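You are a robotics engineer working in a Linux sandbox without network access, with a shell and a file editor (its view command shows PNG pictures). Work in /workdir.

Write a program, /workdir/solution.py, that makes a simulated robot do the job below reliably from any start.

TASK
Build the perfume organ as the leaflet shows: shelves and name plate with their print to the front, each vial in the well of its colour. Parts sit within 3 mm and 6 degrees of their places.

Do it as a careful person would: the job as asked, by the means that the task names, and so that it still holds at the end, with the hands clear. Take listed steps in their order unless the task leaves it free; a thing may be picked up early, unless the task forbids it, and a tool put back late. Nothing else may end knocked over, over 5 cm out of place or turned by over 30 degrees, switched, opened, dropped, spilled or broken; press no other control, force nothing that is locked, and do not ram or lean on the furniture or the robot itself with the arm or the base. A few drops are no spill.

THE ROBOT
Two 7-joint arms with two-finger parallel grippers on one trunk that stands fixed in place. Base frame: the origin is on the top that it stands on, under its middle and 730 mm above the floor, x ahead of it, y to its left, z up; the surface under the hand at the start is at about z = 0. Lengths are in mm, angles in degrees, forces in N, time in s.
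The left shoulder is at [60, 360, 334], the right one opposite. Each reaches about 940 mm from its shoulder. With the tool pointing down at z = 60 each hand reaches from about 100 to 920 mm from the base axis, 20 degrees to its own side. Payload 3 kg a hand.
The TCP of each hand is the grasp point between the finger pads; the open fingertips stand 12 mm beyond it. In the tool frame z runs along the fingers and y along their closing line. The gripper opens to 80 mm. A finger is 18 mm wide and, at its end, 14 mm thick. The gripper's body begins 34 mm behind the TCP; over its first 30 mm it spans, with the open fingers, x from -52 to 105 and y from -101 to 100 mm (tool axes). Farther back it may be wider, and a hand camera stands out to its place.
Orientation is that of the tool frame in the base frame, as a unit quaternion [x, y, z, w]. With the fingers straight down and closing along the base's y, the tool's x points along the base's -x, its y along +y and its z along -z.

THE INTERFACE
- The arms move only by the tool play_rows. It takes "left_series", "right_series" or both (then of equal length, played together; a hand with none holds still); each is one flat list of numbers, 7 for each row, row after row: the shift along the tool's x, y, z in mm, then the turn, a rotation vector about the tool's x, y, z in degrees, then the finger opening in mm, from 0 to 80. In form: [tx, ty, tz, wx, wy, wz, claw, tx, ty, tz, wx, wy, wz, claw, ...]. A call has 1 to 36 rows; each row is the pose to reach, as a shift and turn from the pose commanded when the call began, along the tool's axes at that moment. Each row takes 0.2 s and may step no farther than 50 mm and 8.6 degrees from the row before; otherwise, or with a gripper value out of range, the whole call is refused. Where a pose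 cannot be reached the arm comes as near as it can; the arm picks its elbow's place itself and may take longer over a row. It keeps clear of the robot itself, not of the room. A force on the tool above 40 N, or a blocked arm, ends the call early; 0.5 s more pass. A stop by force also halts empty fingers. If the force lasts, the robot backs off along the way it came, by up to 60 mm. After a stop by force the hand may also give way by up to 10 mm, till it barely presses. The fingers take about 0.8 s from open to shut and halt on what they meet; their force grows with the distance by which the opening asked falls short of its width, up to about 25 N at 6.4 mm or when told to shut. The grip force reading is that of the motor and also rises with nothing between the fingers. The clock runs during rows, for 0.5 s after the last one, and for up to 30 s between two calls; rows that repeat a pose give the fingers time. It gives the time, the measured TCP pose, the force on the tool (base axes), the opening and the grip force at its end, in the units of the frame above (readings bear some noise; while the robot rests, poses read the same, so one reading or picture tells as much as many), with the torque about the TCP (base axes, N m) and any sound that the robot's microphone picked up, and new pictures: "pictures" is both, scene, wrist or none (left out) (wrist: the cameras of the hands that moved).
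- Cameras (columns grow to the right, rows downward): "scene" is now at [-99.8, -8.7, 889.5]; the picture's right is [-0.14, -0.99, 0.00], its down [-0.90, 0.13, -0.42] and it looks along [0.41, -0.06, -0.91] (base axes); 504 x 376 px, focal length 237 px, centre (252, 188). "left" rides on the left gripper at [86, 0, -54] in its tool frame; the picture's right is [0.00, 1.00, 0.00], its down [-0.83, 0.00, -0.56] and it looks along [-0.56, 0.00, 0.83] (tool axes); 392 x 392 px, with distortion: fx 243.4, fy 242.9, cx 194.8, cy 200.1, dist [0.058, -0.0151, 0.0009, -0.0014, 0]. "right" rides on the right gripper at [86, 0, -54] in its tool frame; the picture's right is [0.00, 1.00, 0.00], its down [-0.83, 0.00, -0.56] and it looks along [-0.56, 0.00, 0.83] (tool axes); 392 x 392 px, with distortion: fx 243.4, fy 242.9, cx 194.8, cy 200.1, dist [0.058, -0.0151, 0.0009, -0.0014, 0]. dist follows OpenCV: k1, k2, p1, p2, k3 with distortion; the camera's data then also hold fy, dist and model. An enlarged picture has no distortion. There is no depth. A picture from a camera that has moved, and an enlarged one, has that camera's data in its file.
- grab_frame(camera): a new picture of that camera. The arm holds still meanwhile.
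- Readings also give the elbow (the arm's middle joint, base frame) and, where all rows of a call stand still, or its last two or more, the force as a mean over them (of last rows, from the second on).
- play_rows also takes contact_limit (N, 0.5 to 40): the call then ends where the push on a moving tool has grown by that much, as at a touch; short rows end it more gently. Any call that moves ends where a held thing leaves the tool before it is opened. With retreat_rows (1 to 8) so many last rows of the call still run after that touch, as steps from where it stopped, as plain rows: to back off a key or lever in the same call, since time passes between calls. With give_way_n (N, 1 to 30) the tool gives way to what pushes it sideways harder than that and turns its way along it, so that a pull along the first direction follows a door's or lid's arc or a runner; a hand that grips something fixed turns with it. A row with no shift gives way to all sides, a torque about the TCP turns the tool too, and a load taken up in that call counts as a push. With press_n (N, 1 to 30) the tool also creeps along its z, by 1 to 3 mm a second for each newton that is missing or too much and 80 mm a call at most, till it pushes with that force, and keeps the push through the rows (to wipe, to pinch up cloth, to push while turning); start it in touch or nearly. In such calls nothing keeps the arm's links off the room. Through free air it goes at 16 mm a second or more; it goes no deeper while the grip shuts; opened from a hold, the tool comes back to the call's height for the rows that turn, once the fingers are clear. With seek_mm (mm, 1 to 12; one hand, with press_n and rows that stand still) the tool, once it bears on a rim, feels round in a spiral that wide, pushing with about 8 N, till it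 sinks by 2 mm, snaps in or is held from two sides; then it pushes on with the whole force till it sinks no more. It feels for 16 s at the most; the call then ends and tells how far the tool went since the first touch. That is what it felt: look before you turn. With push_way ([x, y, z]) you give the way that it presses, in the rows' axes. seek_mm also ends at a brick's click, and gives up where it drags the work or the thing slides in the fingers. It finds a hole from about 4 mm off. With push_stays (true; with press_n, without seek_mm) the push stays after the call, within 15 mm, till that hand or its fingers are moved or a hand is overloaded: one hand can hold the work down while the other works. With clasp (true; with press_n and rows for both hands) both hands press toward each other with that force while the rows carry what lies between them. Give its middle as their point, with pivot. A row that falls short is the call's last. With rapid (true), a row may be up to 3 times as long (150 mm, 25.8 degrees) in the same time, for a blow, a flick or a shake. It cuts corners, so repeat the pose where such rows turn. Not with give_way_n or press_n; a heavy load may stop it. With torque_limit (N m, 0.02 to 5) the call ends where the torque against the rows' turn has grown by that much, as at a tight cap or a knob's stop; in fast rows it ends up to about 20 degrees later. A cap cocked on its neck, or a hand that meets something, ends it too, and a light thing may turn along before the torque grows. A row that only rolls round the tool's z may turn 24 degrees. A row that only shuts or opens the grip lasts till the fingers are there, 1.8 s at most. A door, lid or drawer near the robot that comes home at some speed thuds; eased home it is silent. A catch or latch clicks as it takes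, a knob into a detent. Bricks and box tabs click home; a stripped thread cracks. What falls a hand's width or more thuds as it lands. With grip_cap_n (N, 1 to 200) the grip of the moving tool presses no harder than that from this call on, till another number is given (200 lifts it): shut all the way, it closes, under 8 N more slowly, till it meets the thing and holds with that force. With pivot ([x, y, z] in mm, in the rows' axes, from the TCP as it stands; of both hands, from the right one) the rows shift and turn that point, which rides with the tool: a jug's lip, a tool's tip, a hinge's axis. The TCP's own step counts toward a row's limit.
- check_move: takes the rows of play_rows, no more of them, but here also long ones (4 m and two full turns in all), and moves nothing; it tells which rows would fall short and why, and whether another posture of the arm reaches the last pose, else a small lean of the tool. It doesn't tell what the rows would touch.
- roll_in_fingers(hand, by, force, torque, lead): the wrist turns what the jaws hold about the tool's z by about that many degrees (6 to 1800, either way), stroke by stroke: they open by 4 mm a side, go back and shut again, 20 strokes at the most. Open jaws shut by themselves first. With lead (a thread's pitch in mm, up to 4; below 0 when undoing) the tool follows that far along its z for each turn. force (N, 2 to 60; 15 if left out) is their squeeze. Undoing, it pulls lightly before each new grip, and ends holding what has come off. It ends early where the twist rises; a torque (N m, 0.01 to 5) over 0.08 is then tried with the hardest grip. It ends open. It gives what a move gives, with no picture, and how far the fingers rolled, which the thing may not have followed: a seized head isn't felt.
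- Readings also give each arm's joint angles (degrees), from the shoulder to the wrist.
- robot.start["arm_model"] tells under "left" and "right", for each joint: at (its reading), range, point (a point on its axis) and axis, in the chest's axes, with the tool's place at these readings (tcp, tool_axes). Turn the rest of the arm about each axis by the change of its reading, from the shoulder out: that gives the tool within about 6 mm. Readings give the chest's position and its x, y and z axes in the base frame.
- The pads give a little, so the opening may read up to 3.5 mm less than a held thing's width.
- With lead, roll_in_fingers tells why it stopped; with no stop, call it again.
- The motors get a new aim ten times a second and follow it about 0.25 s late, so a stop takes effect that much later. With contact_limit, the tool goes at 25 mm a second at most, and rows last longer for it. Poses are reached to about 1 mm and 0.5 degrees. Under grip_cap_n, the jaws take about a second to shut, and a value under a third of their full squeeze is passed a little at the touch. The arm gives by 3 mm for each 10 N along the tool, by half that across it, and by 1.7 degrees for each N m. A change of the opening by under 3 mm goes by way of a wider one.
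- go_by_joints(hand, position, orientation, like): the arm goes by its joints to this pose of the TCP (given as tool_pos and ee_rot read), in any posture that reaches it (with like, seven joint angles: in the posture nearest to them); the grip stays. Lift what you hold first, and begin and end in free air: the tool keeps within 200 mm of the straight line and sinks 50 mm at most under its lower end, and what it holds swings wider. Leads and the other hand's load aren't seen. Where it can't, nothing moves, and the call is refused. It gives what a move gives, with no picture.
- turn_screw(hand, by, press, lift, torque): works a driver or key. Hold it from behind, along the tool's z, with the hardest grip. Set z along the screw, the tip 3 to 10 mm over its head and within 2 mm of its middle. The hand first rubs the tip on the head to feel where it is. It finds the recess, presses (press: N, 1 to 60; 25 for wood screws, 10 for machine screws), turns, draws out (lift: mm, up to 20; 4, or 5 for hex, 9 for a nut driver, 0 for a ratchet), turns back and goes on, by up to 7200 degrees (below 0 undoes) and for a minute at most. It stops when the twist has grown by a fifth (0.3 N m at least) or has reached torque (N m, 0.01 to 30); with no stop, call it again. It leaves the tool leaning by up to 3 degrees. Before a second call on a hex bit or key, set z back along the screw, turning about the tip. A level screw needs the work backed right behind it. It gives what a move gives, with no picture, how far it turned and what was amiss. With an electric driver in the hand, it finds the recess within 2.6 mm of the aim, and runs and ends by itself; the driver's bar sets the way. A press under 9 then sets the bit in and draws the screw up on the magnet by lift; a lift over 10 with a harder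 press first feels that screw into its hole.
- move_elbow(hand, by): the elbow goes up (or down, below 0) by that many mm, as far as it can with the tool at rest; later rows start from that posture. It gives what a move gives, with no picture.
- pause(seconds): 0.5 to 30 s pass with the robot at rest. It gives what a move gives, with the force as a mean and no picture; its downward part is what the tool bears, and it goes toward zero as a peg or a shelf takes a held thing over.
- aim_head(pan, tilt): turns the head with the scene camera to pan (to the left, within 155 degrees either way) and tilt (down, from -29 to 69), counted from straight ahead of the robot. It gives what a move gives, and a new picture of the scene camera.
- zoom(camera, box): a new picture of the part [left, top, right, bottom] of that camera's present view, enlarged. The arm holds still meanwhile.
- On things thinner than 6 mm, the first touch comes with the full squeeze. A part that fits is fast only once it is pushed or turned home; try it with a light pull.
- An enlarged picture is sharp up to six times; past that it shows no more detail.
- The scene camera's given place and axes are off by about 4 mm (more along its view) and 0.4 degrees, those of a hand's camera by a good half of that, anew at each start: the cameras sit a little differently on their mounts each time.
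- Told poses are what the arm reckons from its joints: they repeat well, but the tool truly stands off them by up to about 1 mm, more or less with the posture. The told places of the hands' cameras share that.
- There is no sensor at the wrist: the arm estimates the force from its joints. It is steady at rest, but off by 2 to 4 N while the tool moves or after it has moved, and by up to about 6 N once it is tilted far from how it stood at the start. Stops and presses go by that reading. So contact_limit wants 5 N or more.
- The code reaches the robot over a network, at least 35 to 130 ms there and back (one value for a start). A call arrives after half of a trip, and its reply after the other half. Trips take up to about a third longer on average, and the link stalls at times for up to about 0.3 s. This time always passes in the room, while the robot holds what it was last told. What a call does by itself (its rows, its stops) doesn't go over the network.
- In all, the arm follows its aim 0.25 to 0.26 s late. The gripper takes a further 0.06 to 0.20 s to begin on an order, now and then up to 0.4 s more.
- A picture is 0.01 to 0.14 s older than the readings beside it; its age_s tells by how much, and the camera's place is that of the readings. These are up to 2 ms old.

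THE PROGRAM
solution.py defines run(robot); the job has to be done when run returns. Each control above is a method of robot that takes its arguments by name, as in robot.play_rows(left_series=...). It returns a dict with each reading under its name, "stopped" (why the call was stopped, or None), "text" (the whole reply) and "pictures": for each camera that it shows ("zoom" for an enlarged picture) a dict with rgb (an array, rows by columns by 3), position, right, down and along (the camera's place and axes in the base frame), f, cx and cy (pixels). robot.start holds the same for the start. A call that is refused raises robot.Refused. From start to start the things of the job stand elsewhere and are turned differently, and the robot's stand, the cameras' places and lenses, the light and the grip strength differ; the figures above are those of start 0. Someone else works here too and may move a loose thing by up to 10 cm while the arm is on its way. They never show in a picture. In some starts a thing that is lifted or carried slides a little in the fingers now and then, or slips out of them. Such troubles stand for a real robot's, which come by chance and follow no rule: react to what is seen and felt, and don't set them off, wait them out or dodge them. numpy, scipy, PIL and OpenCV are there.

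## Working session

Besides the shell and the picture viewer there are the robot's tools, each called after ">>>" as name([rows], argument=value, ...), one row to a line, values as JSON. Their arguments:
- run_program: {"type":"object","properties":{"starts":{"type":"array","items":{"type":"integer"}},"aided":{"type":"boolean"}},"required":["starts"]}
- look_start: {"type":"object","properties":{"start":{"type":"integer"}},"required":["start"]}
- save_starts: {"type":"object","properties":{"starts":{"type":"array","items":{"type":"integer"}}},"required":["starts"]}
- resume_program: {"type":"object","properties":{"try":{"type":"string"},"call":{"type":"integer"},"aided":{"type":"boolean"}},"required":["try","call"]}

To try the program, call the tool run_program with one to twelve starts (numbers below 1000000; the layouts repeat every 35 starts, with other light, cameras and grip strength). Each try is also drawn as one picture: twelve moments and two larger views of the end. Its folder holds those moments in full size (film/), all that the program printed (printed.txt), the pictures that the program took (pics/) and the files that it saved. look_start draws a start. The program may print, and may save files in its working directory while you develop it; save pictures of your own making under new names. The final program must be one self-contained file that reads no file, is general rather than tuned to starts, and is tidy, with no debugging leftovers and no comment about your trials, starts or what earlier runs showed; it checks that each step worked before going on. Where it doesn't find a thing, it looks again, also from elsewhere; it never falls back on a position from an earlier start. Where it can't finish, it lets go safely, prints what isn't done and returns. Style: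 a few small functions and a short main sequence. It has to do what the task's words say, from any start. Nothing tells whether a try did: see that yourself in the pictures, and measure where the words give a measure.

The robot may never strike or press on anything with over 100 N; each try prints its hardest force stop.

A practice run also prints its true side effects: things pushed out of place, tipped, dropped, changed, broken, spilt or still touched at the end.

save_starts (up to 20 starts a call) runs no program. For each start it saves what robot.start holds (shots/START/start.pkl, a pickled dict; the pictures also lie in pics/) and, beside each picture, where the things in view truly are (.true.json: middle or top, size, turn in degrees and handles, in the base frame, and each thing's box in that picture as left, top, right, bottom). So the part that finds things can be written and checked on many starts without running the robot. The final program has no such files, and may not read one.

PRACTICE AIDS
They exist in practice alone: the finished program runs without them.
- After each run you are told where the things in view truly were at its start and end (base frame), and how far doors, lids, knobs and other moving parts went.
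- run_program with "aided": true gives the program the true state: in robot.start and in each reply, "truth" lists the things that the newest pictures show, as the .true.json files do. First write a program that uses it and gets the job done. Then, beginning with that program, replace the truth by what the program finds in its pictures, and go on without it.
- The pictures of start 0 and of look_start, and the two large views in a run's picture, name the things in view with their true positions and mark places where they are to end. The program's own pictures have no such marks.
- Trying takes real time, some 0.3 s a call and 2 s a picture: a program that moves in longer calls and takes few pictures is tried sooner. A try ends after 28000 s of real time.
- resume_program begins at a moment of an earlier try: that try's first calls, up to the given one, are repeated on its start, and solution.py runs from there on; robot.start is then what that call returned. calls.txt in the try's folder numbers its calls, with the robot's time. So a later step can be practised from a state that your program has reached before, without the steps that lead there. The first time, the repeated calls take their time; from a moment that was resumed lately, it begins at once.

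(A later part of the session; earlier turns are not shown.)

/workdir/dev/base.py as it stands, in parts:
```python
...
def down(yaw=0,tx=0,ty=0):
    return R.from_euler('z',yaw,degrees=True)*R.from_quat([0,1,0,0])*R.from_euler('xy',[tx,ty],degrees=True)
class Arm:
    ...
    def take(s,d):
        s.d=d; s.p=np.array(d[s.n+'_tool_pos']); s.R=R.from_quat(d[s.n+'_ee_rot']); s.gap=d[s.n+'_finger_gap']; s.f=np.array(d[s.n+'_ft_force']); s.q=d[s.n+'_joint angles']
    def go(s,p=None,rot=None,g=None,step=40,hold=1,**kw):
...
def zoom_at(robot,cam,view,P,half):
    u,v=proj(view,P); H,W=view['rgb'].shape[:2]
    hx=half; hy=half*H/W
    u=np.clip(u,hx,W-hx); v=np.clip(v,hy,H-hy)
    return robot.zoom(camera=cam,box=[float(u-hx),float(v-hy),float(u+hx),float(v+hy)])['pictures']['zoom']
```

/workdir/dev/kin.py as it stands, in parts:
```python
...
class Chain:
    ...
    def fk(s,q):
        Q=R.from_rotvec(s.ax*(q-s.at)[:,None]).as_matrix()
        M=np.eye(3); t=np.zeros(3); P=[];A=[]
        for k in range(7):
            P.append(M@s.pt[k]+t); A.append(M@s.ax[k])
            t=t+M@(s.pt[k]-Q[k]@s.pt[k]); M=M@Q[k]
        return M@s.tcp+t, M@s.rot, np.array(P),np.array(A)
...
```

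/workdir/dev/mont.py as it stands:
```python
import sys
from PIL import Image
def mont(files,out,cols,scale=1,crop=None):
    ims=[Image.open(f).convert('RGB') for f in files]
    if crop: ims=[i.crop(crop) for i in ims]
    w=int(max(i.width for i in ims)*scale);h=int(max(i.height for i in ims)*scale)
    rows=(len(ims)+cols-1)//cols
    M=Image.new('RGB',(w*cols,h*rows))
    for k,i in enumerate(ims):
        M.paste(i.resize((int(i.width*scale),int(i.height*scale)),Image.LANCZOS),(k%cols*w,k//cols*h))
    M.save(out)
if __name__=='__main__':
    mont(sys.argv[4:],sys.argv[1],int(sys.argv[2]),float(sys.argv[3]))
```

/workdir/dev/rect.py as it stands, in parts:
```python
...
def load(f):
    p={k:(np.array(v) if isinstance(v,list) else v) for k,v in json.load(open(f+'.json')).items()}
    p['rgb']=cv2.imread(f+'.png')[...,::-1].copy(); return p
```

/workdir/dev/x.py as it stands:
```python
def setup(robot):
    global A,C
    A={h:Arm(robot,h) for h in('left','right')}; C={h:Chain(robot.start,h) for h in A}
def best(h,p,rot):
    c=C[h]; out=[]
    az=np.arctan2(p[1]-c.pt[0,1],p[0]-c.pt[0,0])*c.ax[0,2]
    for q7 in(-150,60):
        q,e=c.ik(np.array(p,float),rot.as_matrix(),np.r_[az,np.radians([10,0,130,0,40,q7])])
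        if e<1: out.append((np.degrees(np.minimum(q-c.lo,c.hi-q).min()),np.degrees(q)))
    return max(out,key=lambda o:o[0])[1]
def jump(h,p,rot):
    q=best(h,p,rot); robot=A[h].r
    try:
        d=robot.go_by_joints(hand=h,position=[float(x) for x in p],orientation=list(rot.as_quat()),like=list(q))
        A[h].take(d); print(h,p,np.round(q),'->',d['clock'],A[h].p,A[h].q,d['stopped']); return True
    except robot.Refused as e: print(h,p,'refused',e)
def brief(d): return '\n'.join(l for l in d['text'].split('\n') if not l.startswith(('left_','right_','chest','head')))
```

```bash
cd /workdir; d=$(ls -d runs/*|tail -1); cut -c1-500 $d/printed.txt | head -30;  python3 dev/mont.py dev/m.png 2 1.4 $(ls $d/pics/*.png | grep -v 000_)
```

```text
left [200, 760, 420] [-68. -25.  -2. 131.  -1.  74. -10.] -> 3.0 [199.8 760.2 419.8] [-66.2, -24.6, -3.9, 130.9, -1.5, 73.5, -9.1] None
right [382, -19, 160] [ 45.   4.   1. 143.  -0.  33.  47.] -> 5.0 [381.6 -19.2 159.5] [36.5, 3.7, 10.0, 143.4, -1.4, 33.0, 47.6] None
right -> [260. -19. 120.] at [260.3 -18.9 120.5] gap 0.0 f [ 1.   0.4 -0.2] q [42.7, 0.1, 16.9, 157.3, -0.1, 22.5, 59.8] 
right -> [260. -19.  18.] at [260.  -18.8  18.6] gap 0.0 f [0.8 1.2 0.7] q [49.9, 21.1, 5.4, 153.3, -18.8, 5.9, 73.8] 
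right -> [310. -19.  18.] at [309.1 -18.9  18.2] gap 0.0 f [-7.7 -1.7 12.9] q [43.1, 23.2, 7.0, 148.6, -17.9, 8.8, 67.3] 
clock: 10.6
right joints allow a turn about the tool's z of: [110.0, -310.0]
right -> [299.1 -18.9  18.2] at [300.4 -18.7  18. ] gap 0.0 f [2.1 0.3 0.5] q [44.4, 22.8, 6.5, 149.5, -18.1, 8.1, 68.5] 
right -> [300.4 -18.7 168. ] at [300.2 -18.5 167. ] gap 40.0 f [ 1.1  0.2 -0.5] q [35.3, -5.1, 20.1, 152.8, 3.3, 31.9, 52.6] 
right [350, 200, 250] [ 63.  19.  -0. 106.   0.  55.  63.] -> 15.2 [350.3 200.2 249.6] [61.6, 18.8, 1.1, 105.7, -0.5, 55.5, 62.9] None
right [330, 330, 200] refused it found no way there; nothing moved
right [330, 330, 200] refused it found no way there; nothing moved
right [330, 330, 200] refused it found no way there; nothing moved
right [330, 330, 200] refused it found no way there; nothing moved
right [330, 330, 200] refused it found no way there; nothing moved
right [330, 330, 200] refused it found no way there; nothing moved
right [330, 330, 200] refused it found no way there; nothing moved
right [382, -19, 260] [ 44.  -8.   2. 139.   0.  49.  46.] -> 17.5 [381.7 -19.1 260.4] [45.2, -8.1, 1.5, 139.4, 0.3, 48.5, 46.3] None
right [200, -760, 420] [-68. -25.  -2. 131.  -1.  74. -10.] -> 21.4 [ 199.1 -759.8  420.4] [-66.2, -24.6, -4.1, 130.8, -1.5, 73.8, -9.4] None
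left [120, 800, 420] [-78. -21.  -4. 128.  -1.  73. -21.] -> 23.3 [121.7 799.5 420. ] [-76.1, -21.0, -5.2, 127.6, -2.0, 73.3, -20.2] None
right [120, -800, 420] [-78. -21.  -4. 128.  -1.  73. -21.] -> 25.1 [ 120.8 -800.2  420. ] [-76.3, -20.8, -5.2, 127.5, -1.7, 73.3, -20.6] None
left [440, 620, 420] [-34. -18.  -0. 125.  -0.  73.  26.] -> 27.9 [439.5 620.6 420.7] [-33.7, -17.9, -0.7, 124.8, -0.2, 73.2, 25.8] None
right [440, -620, 420] [-34. -18.  -0. 125.  -0.  73.  26.] -> 30.6 [ 439.9 -620.1  419.8] [-33.2, -17.9, -1.0, 124.9, -0.3, 73.1, 25.8] None
```

View /workdir/dev/m.png

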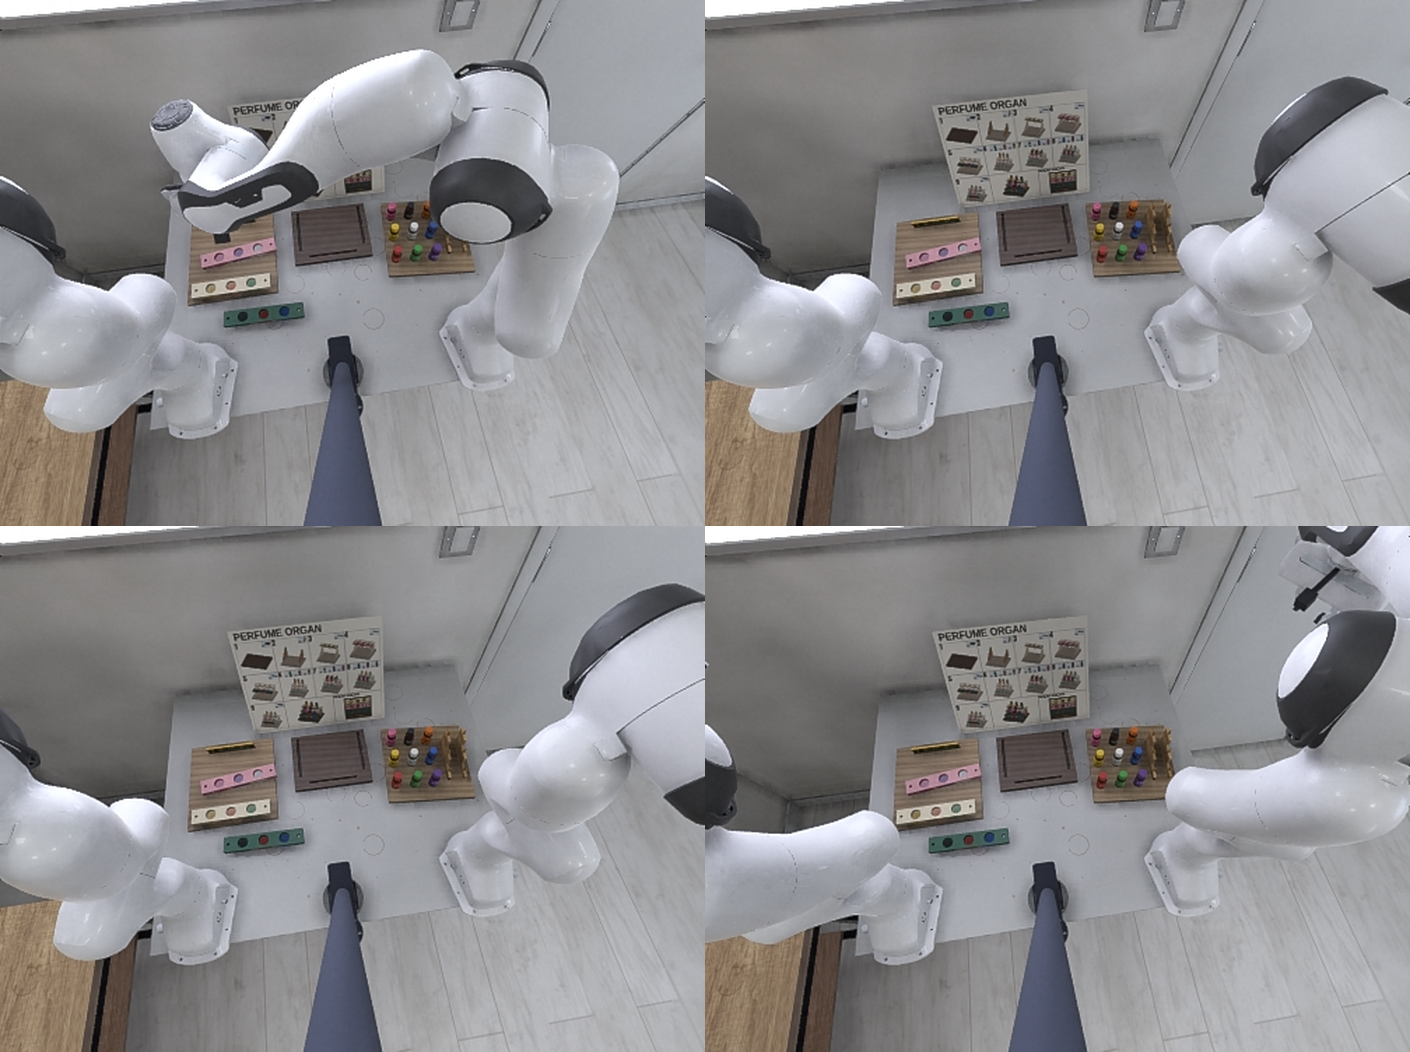

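```bash
cd /workdir; cat dev/base.py dev/kin.py dev/x.py - > solution.py <<'E'
def jumpq(h,q):
    c=C[h]; p,M,_,_=c.fk(np.radians(q))
    try:
        d=A[h].r.go_by_joints(hand=h,position=[float(x) for x in p],orientation=list(R.from_matrix(M).as_quat()),like=list(map(float,q)))
        A[h].take(d); print(h,q,'->',A[h].p,A[h].q,d['stopped'])
    except A[h].r.Refused as e: print(h,q,'refused',e)
def run(robot):
    setup(robot)
    a=A['right']
    jump('left',[440,620,420],down(60))
    jump('right',[382,-19,200],down(0))
    for park in ([-35,-20,0,110,0,90,0],[0,-60,0,70,0,90,0],[-90,10,0,110,0,60,0]):
        if park[0]==-90: jumpq('left',[-35,-20,0,110,0,90,0])
        jumpq('left',park)
        robot.grab_frame(camera='scene')
        for yaw in (0,180,90):
            jump('right',[400,150,200],down(yaw))
            for y in (200,280,360):
              for z in (20,120):
                rows=[]
                for x in range(400,140,-20):
                    rows+=[*a.R.inv().apply(np.array([x,y,z])-a.p),0,0,0,40]
                t=robot.check_move(right_series=[float(v) for v in rows])['text']
                print(park[0],yaw,y,z,t[:230].replace('\n',' | '))
E
```

```text
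(no output)
```

>>> run_program(starts=[0], aided=true)

```text
start 0: the program ran to its end; ended at 49 s after 72 calls; force stops 0; side effects: none; picture: runs/008_start0/film.png
truly, at the start (base frame, mm): organ base middle [382.0, -19.0, 8.0], turned -92.0 degrees; stepped side middle [353.0, -359.0, 52.0], turned -95.0 degrees; stepped side middle [349.0, -404.0, 52.0], turned -95.0 degrees; green organ shelf middle [184.0, 194.0, 8.0], turned -91.0 degrees; black essence vial middle [433.0, -262.0, 43.0], turned -95.0 degrees; red essence vial middle [294.0, -195.0, 43.0], turned -95.0 degrees; blue essence vial middle [357.0, -311.0, 43.0], turned -95.0 degrees; pink organ shelf middle [377.0, 257.0, 20.0], turned -82.0 degrees; pink essence vial middle [438.0, -207.0, 43.0], turned -95.0 degrees; purple essence vial middle [285.0, -305.0, 43.0], turned -95.0 degrees; white essence vial middle [361.0, -256.0, 43.0], turned -95.0 degrees; cream organ shelf middle [275.0, 278.0, 20.0], turned -90.0 degrees; yellow essence vial middle [366.0, -201.0, 43.0], turned -95.0 degrees; orange essence vial middle [428.0, -317.0, 43.0], turned -95.0 degrees; green essence vial middle [290.0, -250.0, 43.0], turned -95.0 degrees; name plate middle [485.0, 280.0, 21.0], turned -90.0 degrees
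truly, at the end (base frame, mm): organ base middle [382.0, -19.0, 8.0], turned -92.0 degrees; stepped side middle [353.0, -359.0, 52.0], turned -95.0 degrees; stepped side middle [349.0, -404.0, 52.0], turned -95.0 degrees; green organ shelf middle [184.0, 194.0, 8.0], turned -91.0 degrees; black essence vial middle [433.0, -262.0, 43.0], turned -95.0 degrees; red essence vial middle [294.0, -195.0, 43.0], turned -95.0 degrees; blue essence vial middle [357.0, -311.0, 43.0], turned -95.0 degrees; pink organ shelf middle [377.0, 257.0, 20.0], turned -82.0 degrees; pink essence vial middle [438.0, -207.0, 43.0], turned -95.0 degrees; purple essence vial middle [285.0, -305.0, 43.0], turned -95.0 degrees; white essence vial middle [361.0, -256.0, 43.0], turned -95.0 degrees; cream organ shelf middle [275.0, 278.0, 20.0], turned -90.0 degrees; yellow essence vial middle [366.0, -201.0, 43.0], turned -95.0 degrees; orange essence vial middle [428.0, -317.0, 43.0], turned -95.0 degrees; green essence vial middle [290.0, -250.0, 43.0], turned -95.0 degrees; name plate middle [485.0, 280.0, 21.0], turned -90.0 degrees
0, 11, 12, 13 (row 8: the arm would meet the robot's body; short by 13.0 mm and 0.0 degrees; no clear posture reaches the last pose from here)
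-90 0 360 120 right hand would fall short: row 8, 9, 10, 11, 12, 13 (row 8: the arm would meet the other arm; short by 20.0 mm and 0.0 degrees; no clear posture reaches the last pose from here)
right [400, 150, 200] [  54.   20.    2.  112.   -1.   48. -123.] -> 45.6 [400.5 149.9 199.4] [52.5, 19.9, 4.1, 112.2, -2.2, 48.0, -122.3] None
-90 180 200 20 right hand would fall short: row 13 (row 13: the arm would meet the robot's body; short by 8.0 mm and 0.0 degrees; no clear posture reaches the last pose from here; it does with the tool turned by [15.0, 0.0, 0.0] degrees about th
-90 180 200 120 every row is in reach
-90 180 280 20 right hand would fall short: row 12, 13 (row 12: the arm would meet the robot's body; short by 18.0 mm and 0.0 degrees; no clear posture reaches the last pose from here)
-90 180 280 120 right hand would fall short: row 11, 12, 13 (row 11: the arm would meet the other arm; short by 23.0 mm and 0.0 degrees; no clear posture reaches the last pose from here)
-90 180 360 20 right hand would fall short: row 10, 11, 12, 13 (row 10: the arm would meet the other arm; short by 9.0 mm and 0.0 degrees; no clear posture reaches the last pose from here)
-90 180 360 120 right hand would fall short: row 8, 9, 10, 11, 12, 13 (row 8: the arm would meet the other arm; short by 20.0 mm and 0.0 degrees; no clear posture reaches the last pose from here)
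right [400, 150, 200] [ 55.  20.   2. 112.  -1.  48. -33.] -> 48.7 [400.  150.1 200.5] [54.8, 19.8, 1.5, 112.2, -0.5, 48.0, -33.1] None
-90 90 200 20 every row is in reach
-90 90 200 120 every row is in reach
-90 90 280 20 right hand would fall short: row 10, 11, 12, 13 (row 10: the arm would meet the robot's body; short by 23.0 mm and 0.0 degrees; no clear posture reaches the last pose from here)
-90 90 280 120 right hand would fall short: row 11, 12, 13 (row 11: the arm would meet the other arm; short by 20.0 mm and 0.0 degrees; no clear posture reaches the last pose from here)
-90 90 360 20 right hand would fall short: row 8, 9, 10, 11, 12, 13 (row 8: the arm would meet the robot's body; short by 8.0 mm and 0.0 degrees; no clear posture reaches the last pose from here)
-90 90 360 120 right hand would fall short: row 8, 9, 10, 11, 12, 13 (row 8: the arm would meet the other arm; short by 10.0 mm and 0.0 degrees; no clear posture reaches the last pose from here)
```

```bash
cd /workdir; d=$(ls -d runs/*|tail -1); cut -c1-200 $d/printed.txt | head -80
```

```text
left [440, 620, 420] [-34. -18.  -0. 125.  -0.  73.  26.] -> 2.8 [440.6 619.5 420. ] [-33.1, -17.9, -1.0, 124.8, -0.3, 73.2, 26.0] None
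right [382, -19, 200] [ 45.  -2.   2. 142.   0.  39.  47.] -> 4.8 [381.7 -18.9 199.4] [39.1, -1.5, 7.6, 142.3, 0.1, 39.2, 46.5] None
left [-35, -20, 0, 110, 0, 90, 0] -> [421.6 613.  535.1] [-35.7, -20.0, 0.5, 109.9, 0.2, 90.1, -0.3] None
right [400, 150, 200] [ 57.  20.  -0. 112.   0.  48.  56.] -> 8.5 [400.2 150.1 199.9] [55.5, 19.9, 0.8, 112.2, -0.5, 48.0, 56.5] None
-35 0 200 20 every row is in reach
-35 0 200 120 right hand would fall short: row 13 (row 13: the arm would meet the other arm; short by 14.0 mm and 0.0 degrees; no clear posture reaches the last pose from here; it does with the tool t
-35 0 280 20 right hand would fall short: row 9, 10, 11, 12, 13 (row 9: the arm would meet the robot's body; short by 10.0 mm and 0.0 degrees; no clear posture reaches the last pose from here)
-35 0 280 120 right hand would fall short: row 11, 12, 13 (row 11: the arm would meet the other arm; short by 19.0 mm and 0.0 degrees; no clear posture reaches the last pose from here)
-35 0 360 20 right hand would fall short: row 7, 8, 9, 10, 11, 12, 13 (row 7: the arm would meet the other arm; short by 6.0 mm and 0.0 degrees; no clear posture reaches the last pose from here)
-35 0 360 120 right hand would fall short: row 7, 8, 9, 10, 11, 12, 13 (row 7: the arm would meet the other arm; short by 10.0 mm and 0.0 degrees; no clear posture reaches the last pose from here)
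right [400, 150, 200] [  54.   20.    2.  112.   -1.   48. -123.] -> 13.8 [399.9 150.4 199.8] [53.3, 19.9, 3.2, 112.2, -1.8, 47.9, -122.2] None
-35 180 200 20 right hand would fall short: row 13 (row 13: the arm would meet the robot's body; short by 5.0 mm and 0.0 degrees; no clear posture reaches the last pose from here; it does with the too
-35 180 200 120 right hand would fall short: row 13 (row 13: the arm would meet the other arm; short by 13.0 mm and 0.0 degrees; no clear posture reaches the last pose from here; it does with the tool
-35 180 280 20 right hand would fall short: row 12, 13 (row 12: the arm would meet the robot's body; short by 16.0 mm and 0.0 degrees; no clear posture reaches the last pose from here)
-35 180 280 120 right hand would fall short: row 11, 12, 13 (row 11: the arm would meet the other arm; short by 20.0 mm and 0.0 degrees; no clear posture reaches the last pose from here)
-35 180 360 20 right hand would fall short: row 11, 12, 13 (row 11: the arm would meet the robot's body; short by 18.0 mm and 0.0 degrees; no clear posture reaches the last pose from here)
-35 180 360 120 right hand would fall short: row 7, 8, 9, 10, 11, 12, 13 (row 7: the arm would meet the other arm; short by 10.0 mm and 0.0 degrees; no clear posture reaches the last pose from here)
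right [400, 150, 200] [ 55.  20.   2. 112.  -1.  48. -33.] -> 17.0 [399.9 149.8 199.4] [55.5, 19.9, 0.8, 112.3, -0.3, 47.9, -33.3] None
-35 90 200 20 every row is in reach
-35 90 200 120 right hand would fall short: row 13 (row 13: the arm would meet the other arm; short by 13.0 mm and 0.0 degrees; no clear posture reaches the last pose from here; it does with the tool 
-35 90 280 20 right hand would fall short: row 10, 11, 12, 13 (row 10: the arm would meet the robot's body; short by 23.0 mm and 0.0 degrees; no clear posture reaches the last pose from here)
-35 90 280 120 right hand would fall short: row 11, 12, 13 (row 11: the arm would meet the other arm; short by 19.0 mm and 0.0 degrees; no clear posture reaches the last pose from here)
-35 90 360 20 right hand would fall short: row 8, 9, 10, 11, 12, 13 (row 8: the arm would meet the other arm; short by 18.0 mm and 0.0 degrees; no clear posture reaches the last pose from here)
-35 90 360 120 right hand would fall short: row 7, 8, 9, 10, 11, 12, 13 (row 7: the arm would meet the other arm; short by 10.0 mm and 0.0 degrees; no clear posture reaches the last pose from here)
left [0, -60, 0, 70, 0, 90, 0] -> [  32.   359.8 1006.4] [-76.8, -39.0, -35.4, 64.6, 87.6, 124.9, -30.5] None
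right [400, 150, 200] [ 57.  20.  -0. 112.   0.  48.  56.] -> 23.0 [400.  149.9 199.8] [57.1, 19.8, -0.8, 112.5, 0.3, 47.7, 56.2] None
0 0 200 20 every row is in reach
0 0 200 120 every row is in reach
0 0 280 20 right hand would fall short: row 9, 10, 11, 12, 13 (row 9: the arm would meet the robot's body; short by 10.0 mm and 0.0 degrees; no clear posture reaches the last pose from here)
0 0 280 120 right hand would fall short: row 10, 11, 12, 13 (row 10: the arm would meet the other arm; short by 21.0 mm and 0.0 degrees; no clear posture reaches the last pose from here)
0 0 360 20 right hand would fall short: row 8, 9, 10, 11, 12, 13 (row 8: the arm would meet the robot's body; short by 13.0 mm and 0.0 degrees; no clear posture reaches the last pose from here)
0 0 360 120 right hand would fall short: row 6, 7, 8, 9, 10, 11, 12, 13 (row 6: the arm would meet the other arm; short by 20.0 mm and 0.0 degrees; no clear posture reaches the last pose from here)
right [400, 150, 200] [  54.   20.    2.  112.   -1.   48. -123.] -> 28.2 [399.9 150.  199.6] [53.2, 19.9, 3.3, 112.3, -1.8, 47.9, -122.3] None
0 180 200 20 right hand would fall short: row 13 (row 13: the arm would meet the robot's body; short by 5.0 mm and 0.0 degrees; no clear posture reaches the last pose from here; it does with the tool 
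0 180 200 120 every row is in reach
0 180 280 20 right hand would fall short: row 11, 12, 13 (row 11: the arm would meet the other arm; short by 8.0 mm and 0.0 degrees; no clear posture reaches the last pose from here)
0 180 280 120 right hand would fall short: row 10, 11, 12, 13 (row 10: the arm would meet the other arm; short by 21.0 mm and 0.0 degrees; no clear posture reaches the last pose from here)
0 180 360 20 right hand would fall short: row 10, 11, 12, 13 (row 10: the arm would meet the other arm; short by 19.0 mm and 0.0 degrees; no clear posture reaches the last pose from here)
0 180 360 120 right hand would fall short: row 6, 7, 8, 9, 10, 11, 12, 13 (row 6: the arm would meet the other arm; short by 20.0 mm and 0.0 degrees; no clear posture reaches the last pose from here)
right [400, 150, 200] [ 55.  20.   2. 112.  -1.  48. -33.] -> 31.4 [399.6 149.9 199.6] [54.7, 19.8, 1.7, 112.3, -0.6, 47.9, -33.1] None
0 90 200 20 every row is in reach
0 90 200 120 every row is in reach
0 90 280 20 right hand would fall short: row 10, 11, 12, 13 (row 10: the arm would meet the robot's body; short by 23.0 mm and 0.0 degrees; no clear posture reaches the last pose from here)
0 90 280 120 right hand would fall short: row 10, 11, 12, 13 (row 10: the arm would meet the other arm; short by 20.0 mm and 0.0 degrees; no clear posture reaches the last pose from here)
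0 90 360 20 right hand would fall short: row 8, 9, 10, 11, 12, 13 (row 8: the arm would meet the robot's body; short by 6.0 mm and 0.0 degrees; no clear posture reaches the last pose from here)
0 90 360 120 right hand would fall short: row 6, 7, 8, 9, 10, 11, 12, 13 (row 6: the arm would meet the other arm; short by 20.0 mm and 0.0 degrees; no clear posture reaches the last pose from here)
left [-35, -20, 0, 110, 0, 90, 0] -> [421.6 613.  534.6] [-36.5, -19.9, 1.2, 109.9, 0.5, 90.2, -0.3] None
left [-90, 10, 0, 110, 0, 60, 0] -> [ 60.7 957.8 303.1] [-91.2, 10.0, 1.3, 110.0, 0.0, 60.0, 0.1] None
right [400, 150, 200] [ 57.  20.  -0. 112.   0.  48.  56.] -> 40.4 [400.1 150.1 199.7] [55.8, 19.8, 0.6, 112.4, -0.4, 47.7, 56.6] None
-90 0 200 20 every row is in reach
-90 0 200 120 every row is in reach
-90 0 280 20 right hand would fall short: row 9, 10, 11, 12, 13 (row 9: the arm would meet the robot's body; short by 10.0 mm and 0.0 degrees; no clear posture reaches the last pose from here)
-90 0 280 120 right hand would fall short: row 11, 12, 13 (row 11: the arm would meet the other arm; short by 21.0 mm and 0.0 degrees; no clear posture reaches the last pose from here)
-90 0 360 20 right hand would fall short: row 8, 9, 10, 11, 12, 13 (row 8: the arm would meet the robot's body; short by 13.0 mm and 0.0 degrees; no clear posture reaches the last pose from here)
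-90 0 360 120 right hand would fall short: row 8, 9, 10, 11, 12, 13 (row 8: the arm would meet the other arm; short by 20.0 mm and 0.0 degrees; no clear posture reaches the last pose from here)
right [400, 150, 200] [  54.   20.    2.  112.   -1.   48. -123.] -> 45.6 [400.5 149.9 199.4] [52.5, 19.9, 4.1, 112.2, -2.2, 48.0, -122.3] None
-90 180 200 20 right hand would fall short: row 13 (row 13: the arm would meet the robot's body; short by 8.0 mm and 0.0 degrees; no clear posture reaches the last pose from here; it does with the too
-90 180 200 120 every row is in reach
-90 180 280 20 right hand would fall short: row 12, 13 (row 12: the arm would meet the robot's body; short by 18.0 mm and 0.0 degrees; no clear posture reaches the last pose from here)
-90 180 280 120 right hand would fall short: row 11, 12, 13 (row 11: the arm would meet the other arm; short by 23.0 mm and 0.0 degrees; no clear posture reaches the last pose from here)
-90 180 360 20 right hand would fall short: row 10, 11, 12, 13 (row 10: the arm would meet the other arm; short by 9.0 mm and 0.0 degrees; no clear posture reaches the last pose from here)
-90 180 360 120 right hand would fall short: row 8, 9, 10, 11, 12, 13 (row 8: the arm would meet the other arm; short by 20.0 mm and 0.0 degrees; no clear posture reaches the last pose from here)
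right [400, 150, 200] [ 55.  20.   2. 112.  -1.  48. -33.] -> 48.7 [400.  150.1 200.5] [54.8, 19.8, 1.5, 112.2, -0.5, 48.0, -33.1] None
-90 90 200 20 every row is in reach
-90 90 200 120 every row is in reach
-90 90 280 20 right hand would fall short: row 10, 11, 12, 13 (row 10: the arm would meet the robot's body; short by 23.0 mm and 0.0 degrees; no clear posture reaches the last pose from here)
-90 90 280 120 right hand would fall short: row 11, 12, 13 (row 11: the arm would meet the other arm; short by 20.0 mm and 0.0 degrees; no clear posture reaches the last pose from here)
-90 90 360 20 right hand would fall short: row 8, 9, 10, 11, 12, 13 (row 8: the arm would meet the robot's body; short by 8.0 mm and 0.0 degrees; no clear posture reaches the last pose from here)
-90 90 360 120 right hand would fall short: row 8, 9, 10, 11, 12, 13 (row 8: the arm would meet the other arm; short by 10.0 mm and 0.0 degrees; no clear posture reaches the last pose from here)
```

```bash
cd /workdir; cat dev/base.py dev/kin.py dev/x.py - > solution.py <<'E'
def run(robot):
    setup(robot)
    a=A['right']
    jump('left',[200,760,420],down(60))
    jump('right',[382,-19,200],down(0))
    def rows(rs,**k):
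        d=robot.play_rows(right_series=[float(v) for r in rs for v in r],**k); a.take(d); return d
    def err(P,rot): return np.round(a.p-P,1), np.round(np.degrees((a.R*rot.inv()).as_rotvec()),2)
    for P,rot in (([400,80,110],down(0)),([330,-60,100],down(170))):
        P=np.array(P,float)
        jump('right',P+[0,0,60],rot); print(err(P+[0,0,60],rot))
        for k in range(4):
            t=a.R.inv().apply(P-a.p); w=np.degrees((a.R.inv()*rot).as_rotvec()); n=max(1,int(np.linalg.norm(t)/10))
            rows([[*(t*i/n),*(w*i/n),30] for i in range(1,n+1)]); print('corr',err(P,rot))
        a.take(robot.pause(seconds=1)); print('pause',err(P,rot))
        for k in range(4):
            rows([[0,0,2*i,0,0,0,30] for i in range(1,3)]); P=P-[0,0,4]; print('down',err(P,rot),a.f)
        for k in range(4):
            rows([[0.3,0,0,0,0,0,30]]); print('x.3',err(P,rot),a.f)
    jump('right',[400,-19,140],down(0))
    a.go([492,-19,120],down(0),g=80); a.go([492,-19,17])
    d=a.go([380,-19,17],step=5); print(brief(d))
    a.go(a.p+[10,0,0]); a.go(a.p+[0,0,100],g=0)
    a.go([400,-110,120]);a.go([400,-110,17]); a.go([300,-110,17],step=5)
    a.go(a.p+[10,0,0]); a.go(a.p+[0,0,100],g=0)
E
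```

```text
(no output)
```

>>> run_program(starts=[0], aided=true)

```text
start 0: the program ran to its end; ended at 61 s after 41 calls; force stops 0; side effects: none; picture: runs/009_start0/film.png
truly, at the start (base frame, mm): organ base middle [382.0, -19.0, 8.0], turned -92.0 degrees; stepped side middle [353.0, -359.0, 52.0], turned -95.0 degrees; stepped side middle [349.0, -404.0, 52.0], turned -95.0 degrees; green organ shelf middle [184.0, 194.0, 8.0], turned -91.0 degrees; black essence vial middle [433.0, -262.0, 43.0], turned -95.0 degrees; red essence vial middle [294.0, -195.0, 43.0], turned -95.0 degrees; blue essence vial middle [357.0, -311.0, 43.0], turned -95.0 degrees; pink organ shelf middle [377.0, 257.0, 20.0], turned -82.0 degrees; pink essence vial middle [438.0, -207.0, 43.0], turned -95.0 degrees; purple essence vial middle [285.0, -305.0, 43.0], turned -95.0 degrees; white essence vial middle [361.0, -256.0, 43.0], turned -95.0 degrees; cream organ shelf middle [275.0, 278.0, 20.0], turned -90.0 degrees; yellow essence vial middle [366.0, -201.0, 43.0], turned -95.0 degrees; orange essence vial middle [428.0, -317.0, 43.0], turned -95.0 degrees; green essence vial middle [290.0, -250.0, 43.0], turned -95.0 degrees; name plate middle [485.0, 280.0, 21.0], turned -90.0 degrees
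truly, at the end (base frame, mm): organ base middle [222.0, -3.0, 8.0], turned -105.0 degrees; stepped side middle [353.0, -359.0, 52.0], turned -95.0 degrees; stepped side middle [349.0, -404.0, 52.0], turned -95.0 degrees; green organ shelf middle [163.0, 202.0, 8.0], turned -107.0 degrees; black essence vial middle [433.0, -262.0, 43.0], turned -95.0 degrees; red essence vial middle [260.0, -197.0, 27.0], turned -91.0 degrees; pink organ shelf middle [377.0, 257.0, 20.0], turned -82.0 degrees; pink essence vial middle [438.0, -207.0, 43.0], turned -95.0 degrees; purple essence vial middle [285.0, -305.0, 43.0], turned -95.0 degrees; white essence vial middle [361.0, -256.0, 43.0], turned -95.0 degrees; cream organ shelf middle [275.0, 278.0, 20.0], turned -90.0 degrees; yellow essence vial middle [337.0, -223.0, 28.0], turned -82.0 degrees; orange essence vial middle [428.0, -317.0, 43.0], turned -95.0 degrees; green essence vial middle [290.0, -250.0, 43.0], turned -95.0 degrees; name plate middle [485.0, 280.0, 21.0], turned -90.0 degrees; essence board middle [358.0, -301.0, 7.0], turned -95.0 degrees
60.4] [43.4, -5.9, 4.8, 155.5, 0.8, 30.3, -122.7] None
(array([ 0.2, -0.2,  0.4]), array([-0.01, -0.11,  0.13]))
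corr (array([-0.2,  0.1, -0.7]), array([-0.01, -0.11,  0.02]))
corr (array([-0.3,  0. ,  0.6]), array([-0.01, -0.11,  0.02]))
corr (array([ 0. ,  0.1, -0.5]), array([0.03, 0.34, 0.02]))
corr (array([-0.2,  0.2,  0.4]), array([-0.01, -0.11,  0.02]))
pause (array([-0.1,  0.2,  0.2]), array([-0.01, -0.11,  0.02]))
down (array([-0.3,  0.1,  0.1]), array([-0.01, -0.11,  0.02])) [ 1.9 -0.4  0.8]
down (array([0.1, 0. , 0.2]), array([-0.01, -0.11,  0.02])) [ 0.8 -0.6  1.4]
down (array([-0.1,  0.2,  0.3]), array([-0.01, -0.11,  0.02])) [1.  0.9 1.2]
down (array([ 0.1, -0.1,  0.4]), array([-0.01, -0.11,  0.02])) [1.3 0.3 1.6]
x.3 (array([ 0. , -0.2,  0.3]), array([-0.01, -0.11,  0.02])) [1.1 0.  0.9]
x.3 (array([ 0. , -0.2,  0.3]), array([-0.01, -0.11,  0.02])) [ 1.3 -0.1  0.8]
x.3 (array([ 1.1, -0.3,  0.3]), array([-0.01, -0.11,  0.02])) [0.4 0.4 0.4]
x.3 (array([ 1. , -0.3,  0.3]), array([-0.01, -0.11,  0.02])) [0.7 0.2 0.5]
right [400, -19, 140] [ 45.   8.   1. 141.  -0.  31.  45.] -> 40.7 [399.9 -19.3 139.6] [47.3, 8.2, -2.1, 141.2, 0.5, 30.6, 44.7] None
right -> [492. -19. 120.] at [492.3 -19.1 119.7] gap 79.9 f [0.4 0.1 0.1] q [39.0, 19.7, -0.7, 127.2, 0.3, 33.2, 38.1] 
right -> [492. -19.  17.] at [491.8 -18.3  17.7] gap 79.9 f [ 0.9  0.9 -0.1] q [38.7, 33.7, -0.3, 124.5, 0.3, 21.8, 38.1] 
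right -> [380. -19.  17.] at [381.5 -18.6  18.1] gap 79.9 f [5.6 0.7 1.8] q [47.1, 26.3, -0.3, 140.7, 0.3, 12.9, 46.5] 
clock: 48.7
right joints allow a turn about the tool's z of: [120.0, -300.0]
right -> [391.5 -18.6  18.1] at [390.4 -19.1  16.7] gap 79.9 f [0.9 0.  0.4] q [46.2, 27.0, -0.2, 139.5, 0.3, 13.6, 45.7] 
right -> [390.4 -19.1 116.7] at [390.6 -19.3 117. ] gap 0.0 f [ 0.6 -0.2  1. ] q [46.3, 10.6, -0.3, 142.6, -0.1, 26.5, 46.0] 
right -> [ 400. -110.  120.] at [ 398.9 -110.2  120.2] gap 0.0 f [0.9 0.4 0.9] q [40.0, 3.4, -3.5, 152.7, 0.4, 23.6, 36.1] 
right -> [ 400. -110.   17.] at [ 399.7 -110.    16.5] gap 0.0 f [1.4 0.1 1.5] q [38.2, 23.0, -1.2, 149.1, 3.2, 8.0, 33.8] 
right -> [ 300. -110.   17.] at [ 301.5 -110.2   18.4] gap 0.0 f [ 7.  -1.5  3.2] q [47.5, 18.0, 0.0, 161.9, 5.9, 0.0, 41.7] 
right -> [ 311.5 -110.2   18.4] at [ 310.6 -110.5   16.9] gap 0.0 f [ 0.7 -0.6  1.3] q [46.4, 18.7, -0.2, 160.7, 5.4, 0.7, 40.7] 
right -> [ 310.6 -110.5  116.9] at [ 310.2 -109.7  116.9] gap 0.0 f [0.8 0.  0. ] q [50.4, -4.8, -5.8, 164.6, -1.5, 20.2, 46.0]
```

```bash
cd /workdir; cat dev/base.py dev/kin.py dev/x.py - > solution.py <<'E'
import builtins
def run(robot):
    global print
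    print=lambda *a,**k: None
    setup(robot); S={'truth':robot.start['truth']}
    for h,s in(('left',1),('right',-1)):
        jump(h,[220,800*s,420],down(60*s))
    S['scene']=robot.aim_head(pan=0,tilt=63)['pictures']['scene']
    v=S['scene']
    S['survey']=[zoom_at(robot,'scene',v,[330,y,20],80) for y in(230,-230)]
    b=[t for t in S['truth'] if t['name']=='organ base'][0]
    for h,s in(('left',1),('right',-1))[:1]:
        a=A[h]
        jump(h,[400,300*s,330],down(0))
        jump(h,[b['centre'][0]+10,b['centre'][1],170],down(0))
        S[h]=[]
        for g in(76,16):
            d=a.go(g=g,hold=3,pictures='wrist')
            S[h].append(dict(d['pictures'][h],tcp=a.p,quat=a.R.as_quat(),gap=a.gap))
        S[h].append(dict(robot.zoom(camera=h,box=[115,232,275,392])['pictures']['zoom'],tcp=a.p,quat=a.R.as_quat(),gap=a.gap))
    pickle.dump(S,open('S.pkl','wb'))
E
python3 - <<'E'
import pickle,numpy as np
from scipy.spatial.transform import Rotation as R
np.set_printoptions(suppress=True,precision=3,linewidth=150)
for i in range(0,8):
    d=pickle.load(open(f'/workdir/shots/{i}/start.pkl','rb'))
    for h in('left','right'):
        p=d['pictures'][h]; r=R.from_quat(d[h+'_ee_rot']).inv()
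        print(i,h,r.apply(p['position']-d[h+'_tool_pos']),r.apply(p['along']),r.apply(p['right']),p['f'],p['cx'],p['cy'],p['dist'][:2])
    print('   ',d['pictures']['scene']['position'],d['pictures']['scene']['f'],d['chest position'])
E
```

```text
0 left [ 85.4  -0.3 -54.7] [-0.563  0.002  0.827] [ 0.002  1.    -0.001] 243.4 194.8 200.1 [ 0.058 -0.015]
0 right [ 85.499   0.771 -54.   ] [-0.563  0.001  0.826] [ 0.001  1.    -0.001] 243.4 194.8 200.1 [ 0.058 -0.015]
    [-99.8  -8.7 889.5] 236.6 [-0.0, 0.0, 334.1]
1 left [ 85.9     0.062 -54.7  ] [-0.561  0.     0.828] [-0.001  1.    -0.001] 243.4 194.8 200.1 [ 0.058 -0.015]
1 right [ 85.401  -0.529 -54.2  ] [-0.56   0.     0.828] [0. 1. 0.] 243.4 194.8 200.1 [ 0.058 -0.015]
    [-95.3   3.  893. ] 252.3 [0.1, -0.0, 334.1]
2 left [ 85.6  -0.5 -54.5] [-0.563  0.001  0.827] [0.001 1.    0.   ] 243.4 194.8 200.1 [ 0.058 -0.015]
2 right [ 85.4   0.5 -54.2] [-0.563  0.     0.827] [ 0.  1. -0.] 243.4 194.8 200.1 [ 0.058 -0.015]
    [-94.3  -7.5 894.3] 238.8 [0.0, 0.1, 334.1]
3 left [ 86.2   0.1 -54.9] [-0.561  0.     0.828] [0.001 1.    0.001] 243.4 194.8 200.1 [ 0.058 -0.015]
3 right [ 85.809  -0.7   -54.328] [-0.562 -0.     0.827] [0.002 1.    0.001] 243.4 194.8 200.1 [ 0.058 -0.015]
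    [-99.5  -4.4 889.4] 252.8 [0.1, -0.0, 334.0]
4 left [ 85.3   0.5 -54.7] [-0.562  0.     0.827] [ 0.  1. -0.] 243.4 194.8 200.1 [ 0.058 -0.015]
4 right [ 86.4    0.21 -54.4 ] [-0.563  0.     0.826] [-0.     1.    -0.001] 243.4 194.8 200.1 [ 0.058 -0.015]
    [-100.9   -5.1  888.4] 247.5 [-0.0, -0.1, 334.0]
5 left [ 85.3   0.4 -54.5] [-0.561  0.002  0.828] [ 0.002  1.    -0.001] 243.4 194.8 200.1 [ 0.058 -0.015]
5 right [ 86.2  -0.2 -54.3] [-0.562  0.002  0.827] [ 0.002  1.    -0.001] 243.4 194.8 200.1 [ 0.058 -0.015]
    [-95.9   4.4 892.6] 228.3 [-0.0, 0.1, 333.9]
6 left [ 85.3    0.21 -54.9 ] [-0.561  0.     0.828] [-0.  1. -0.] 243.4 194.8 200.1 [ 0.058 -0.015]
6 right [ 86.2    -0.128 -54.3  ] [-0.561  0.     0.828] [-0.002  1.    -0.001] 243.4 194.8 200.1 [ 0.058 -0.015]
    [-100.3    8.   889.1] 213.2 [0.1, 0.0, 334.1]
7 left [ 85.6   0.2 -54.8] [-0.562  0.001  0.827] [ 0.     1.    -0.002] 243.4 194.8 200.1 [ 0.058 -0.015]
7 right [ 86.1     0.072 -54.5  ] [-0.562  0.001  0.827] [ 0.     1.    -0.001] 243.4 194.8 200.1 [ 0.058 -0.015]
    [-96.7   3.9 891.8] 209.4 [-0.1, 0.1, 334.0]
```

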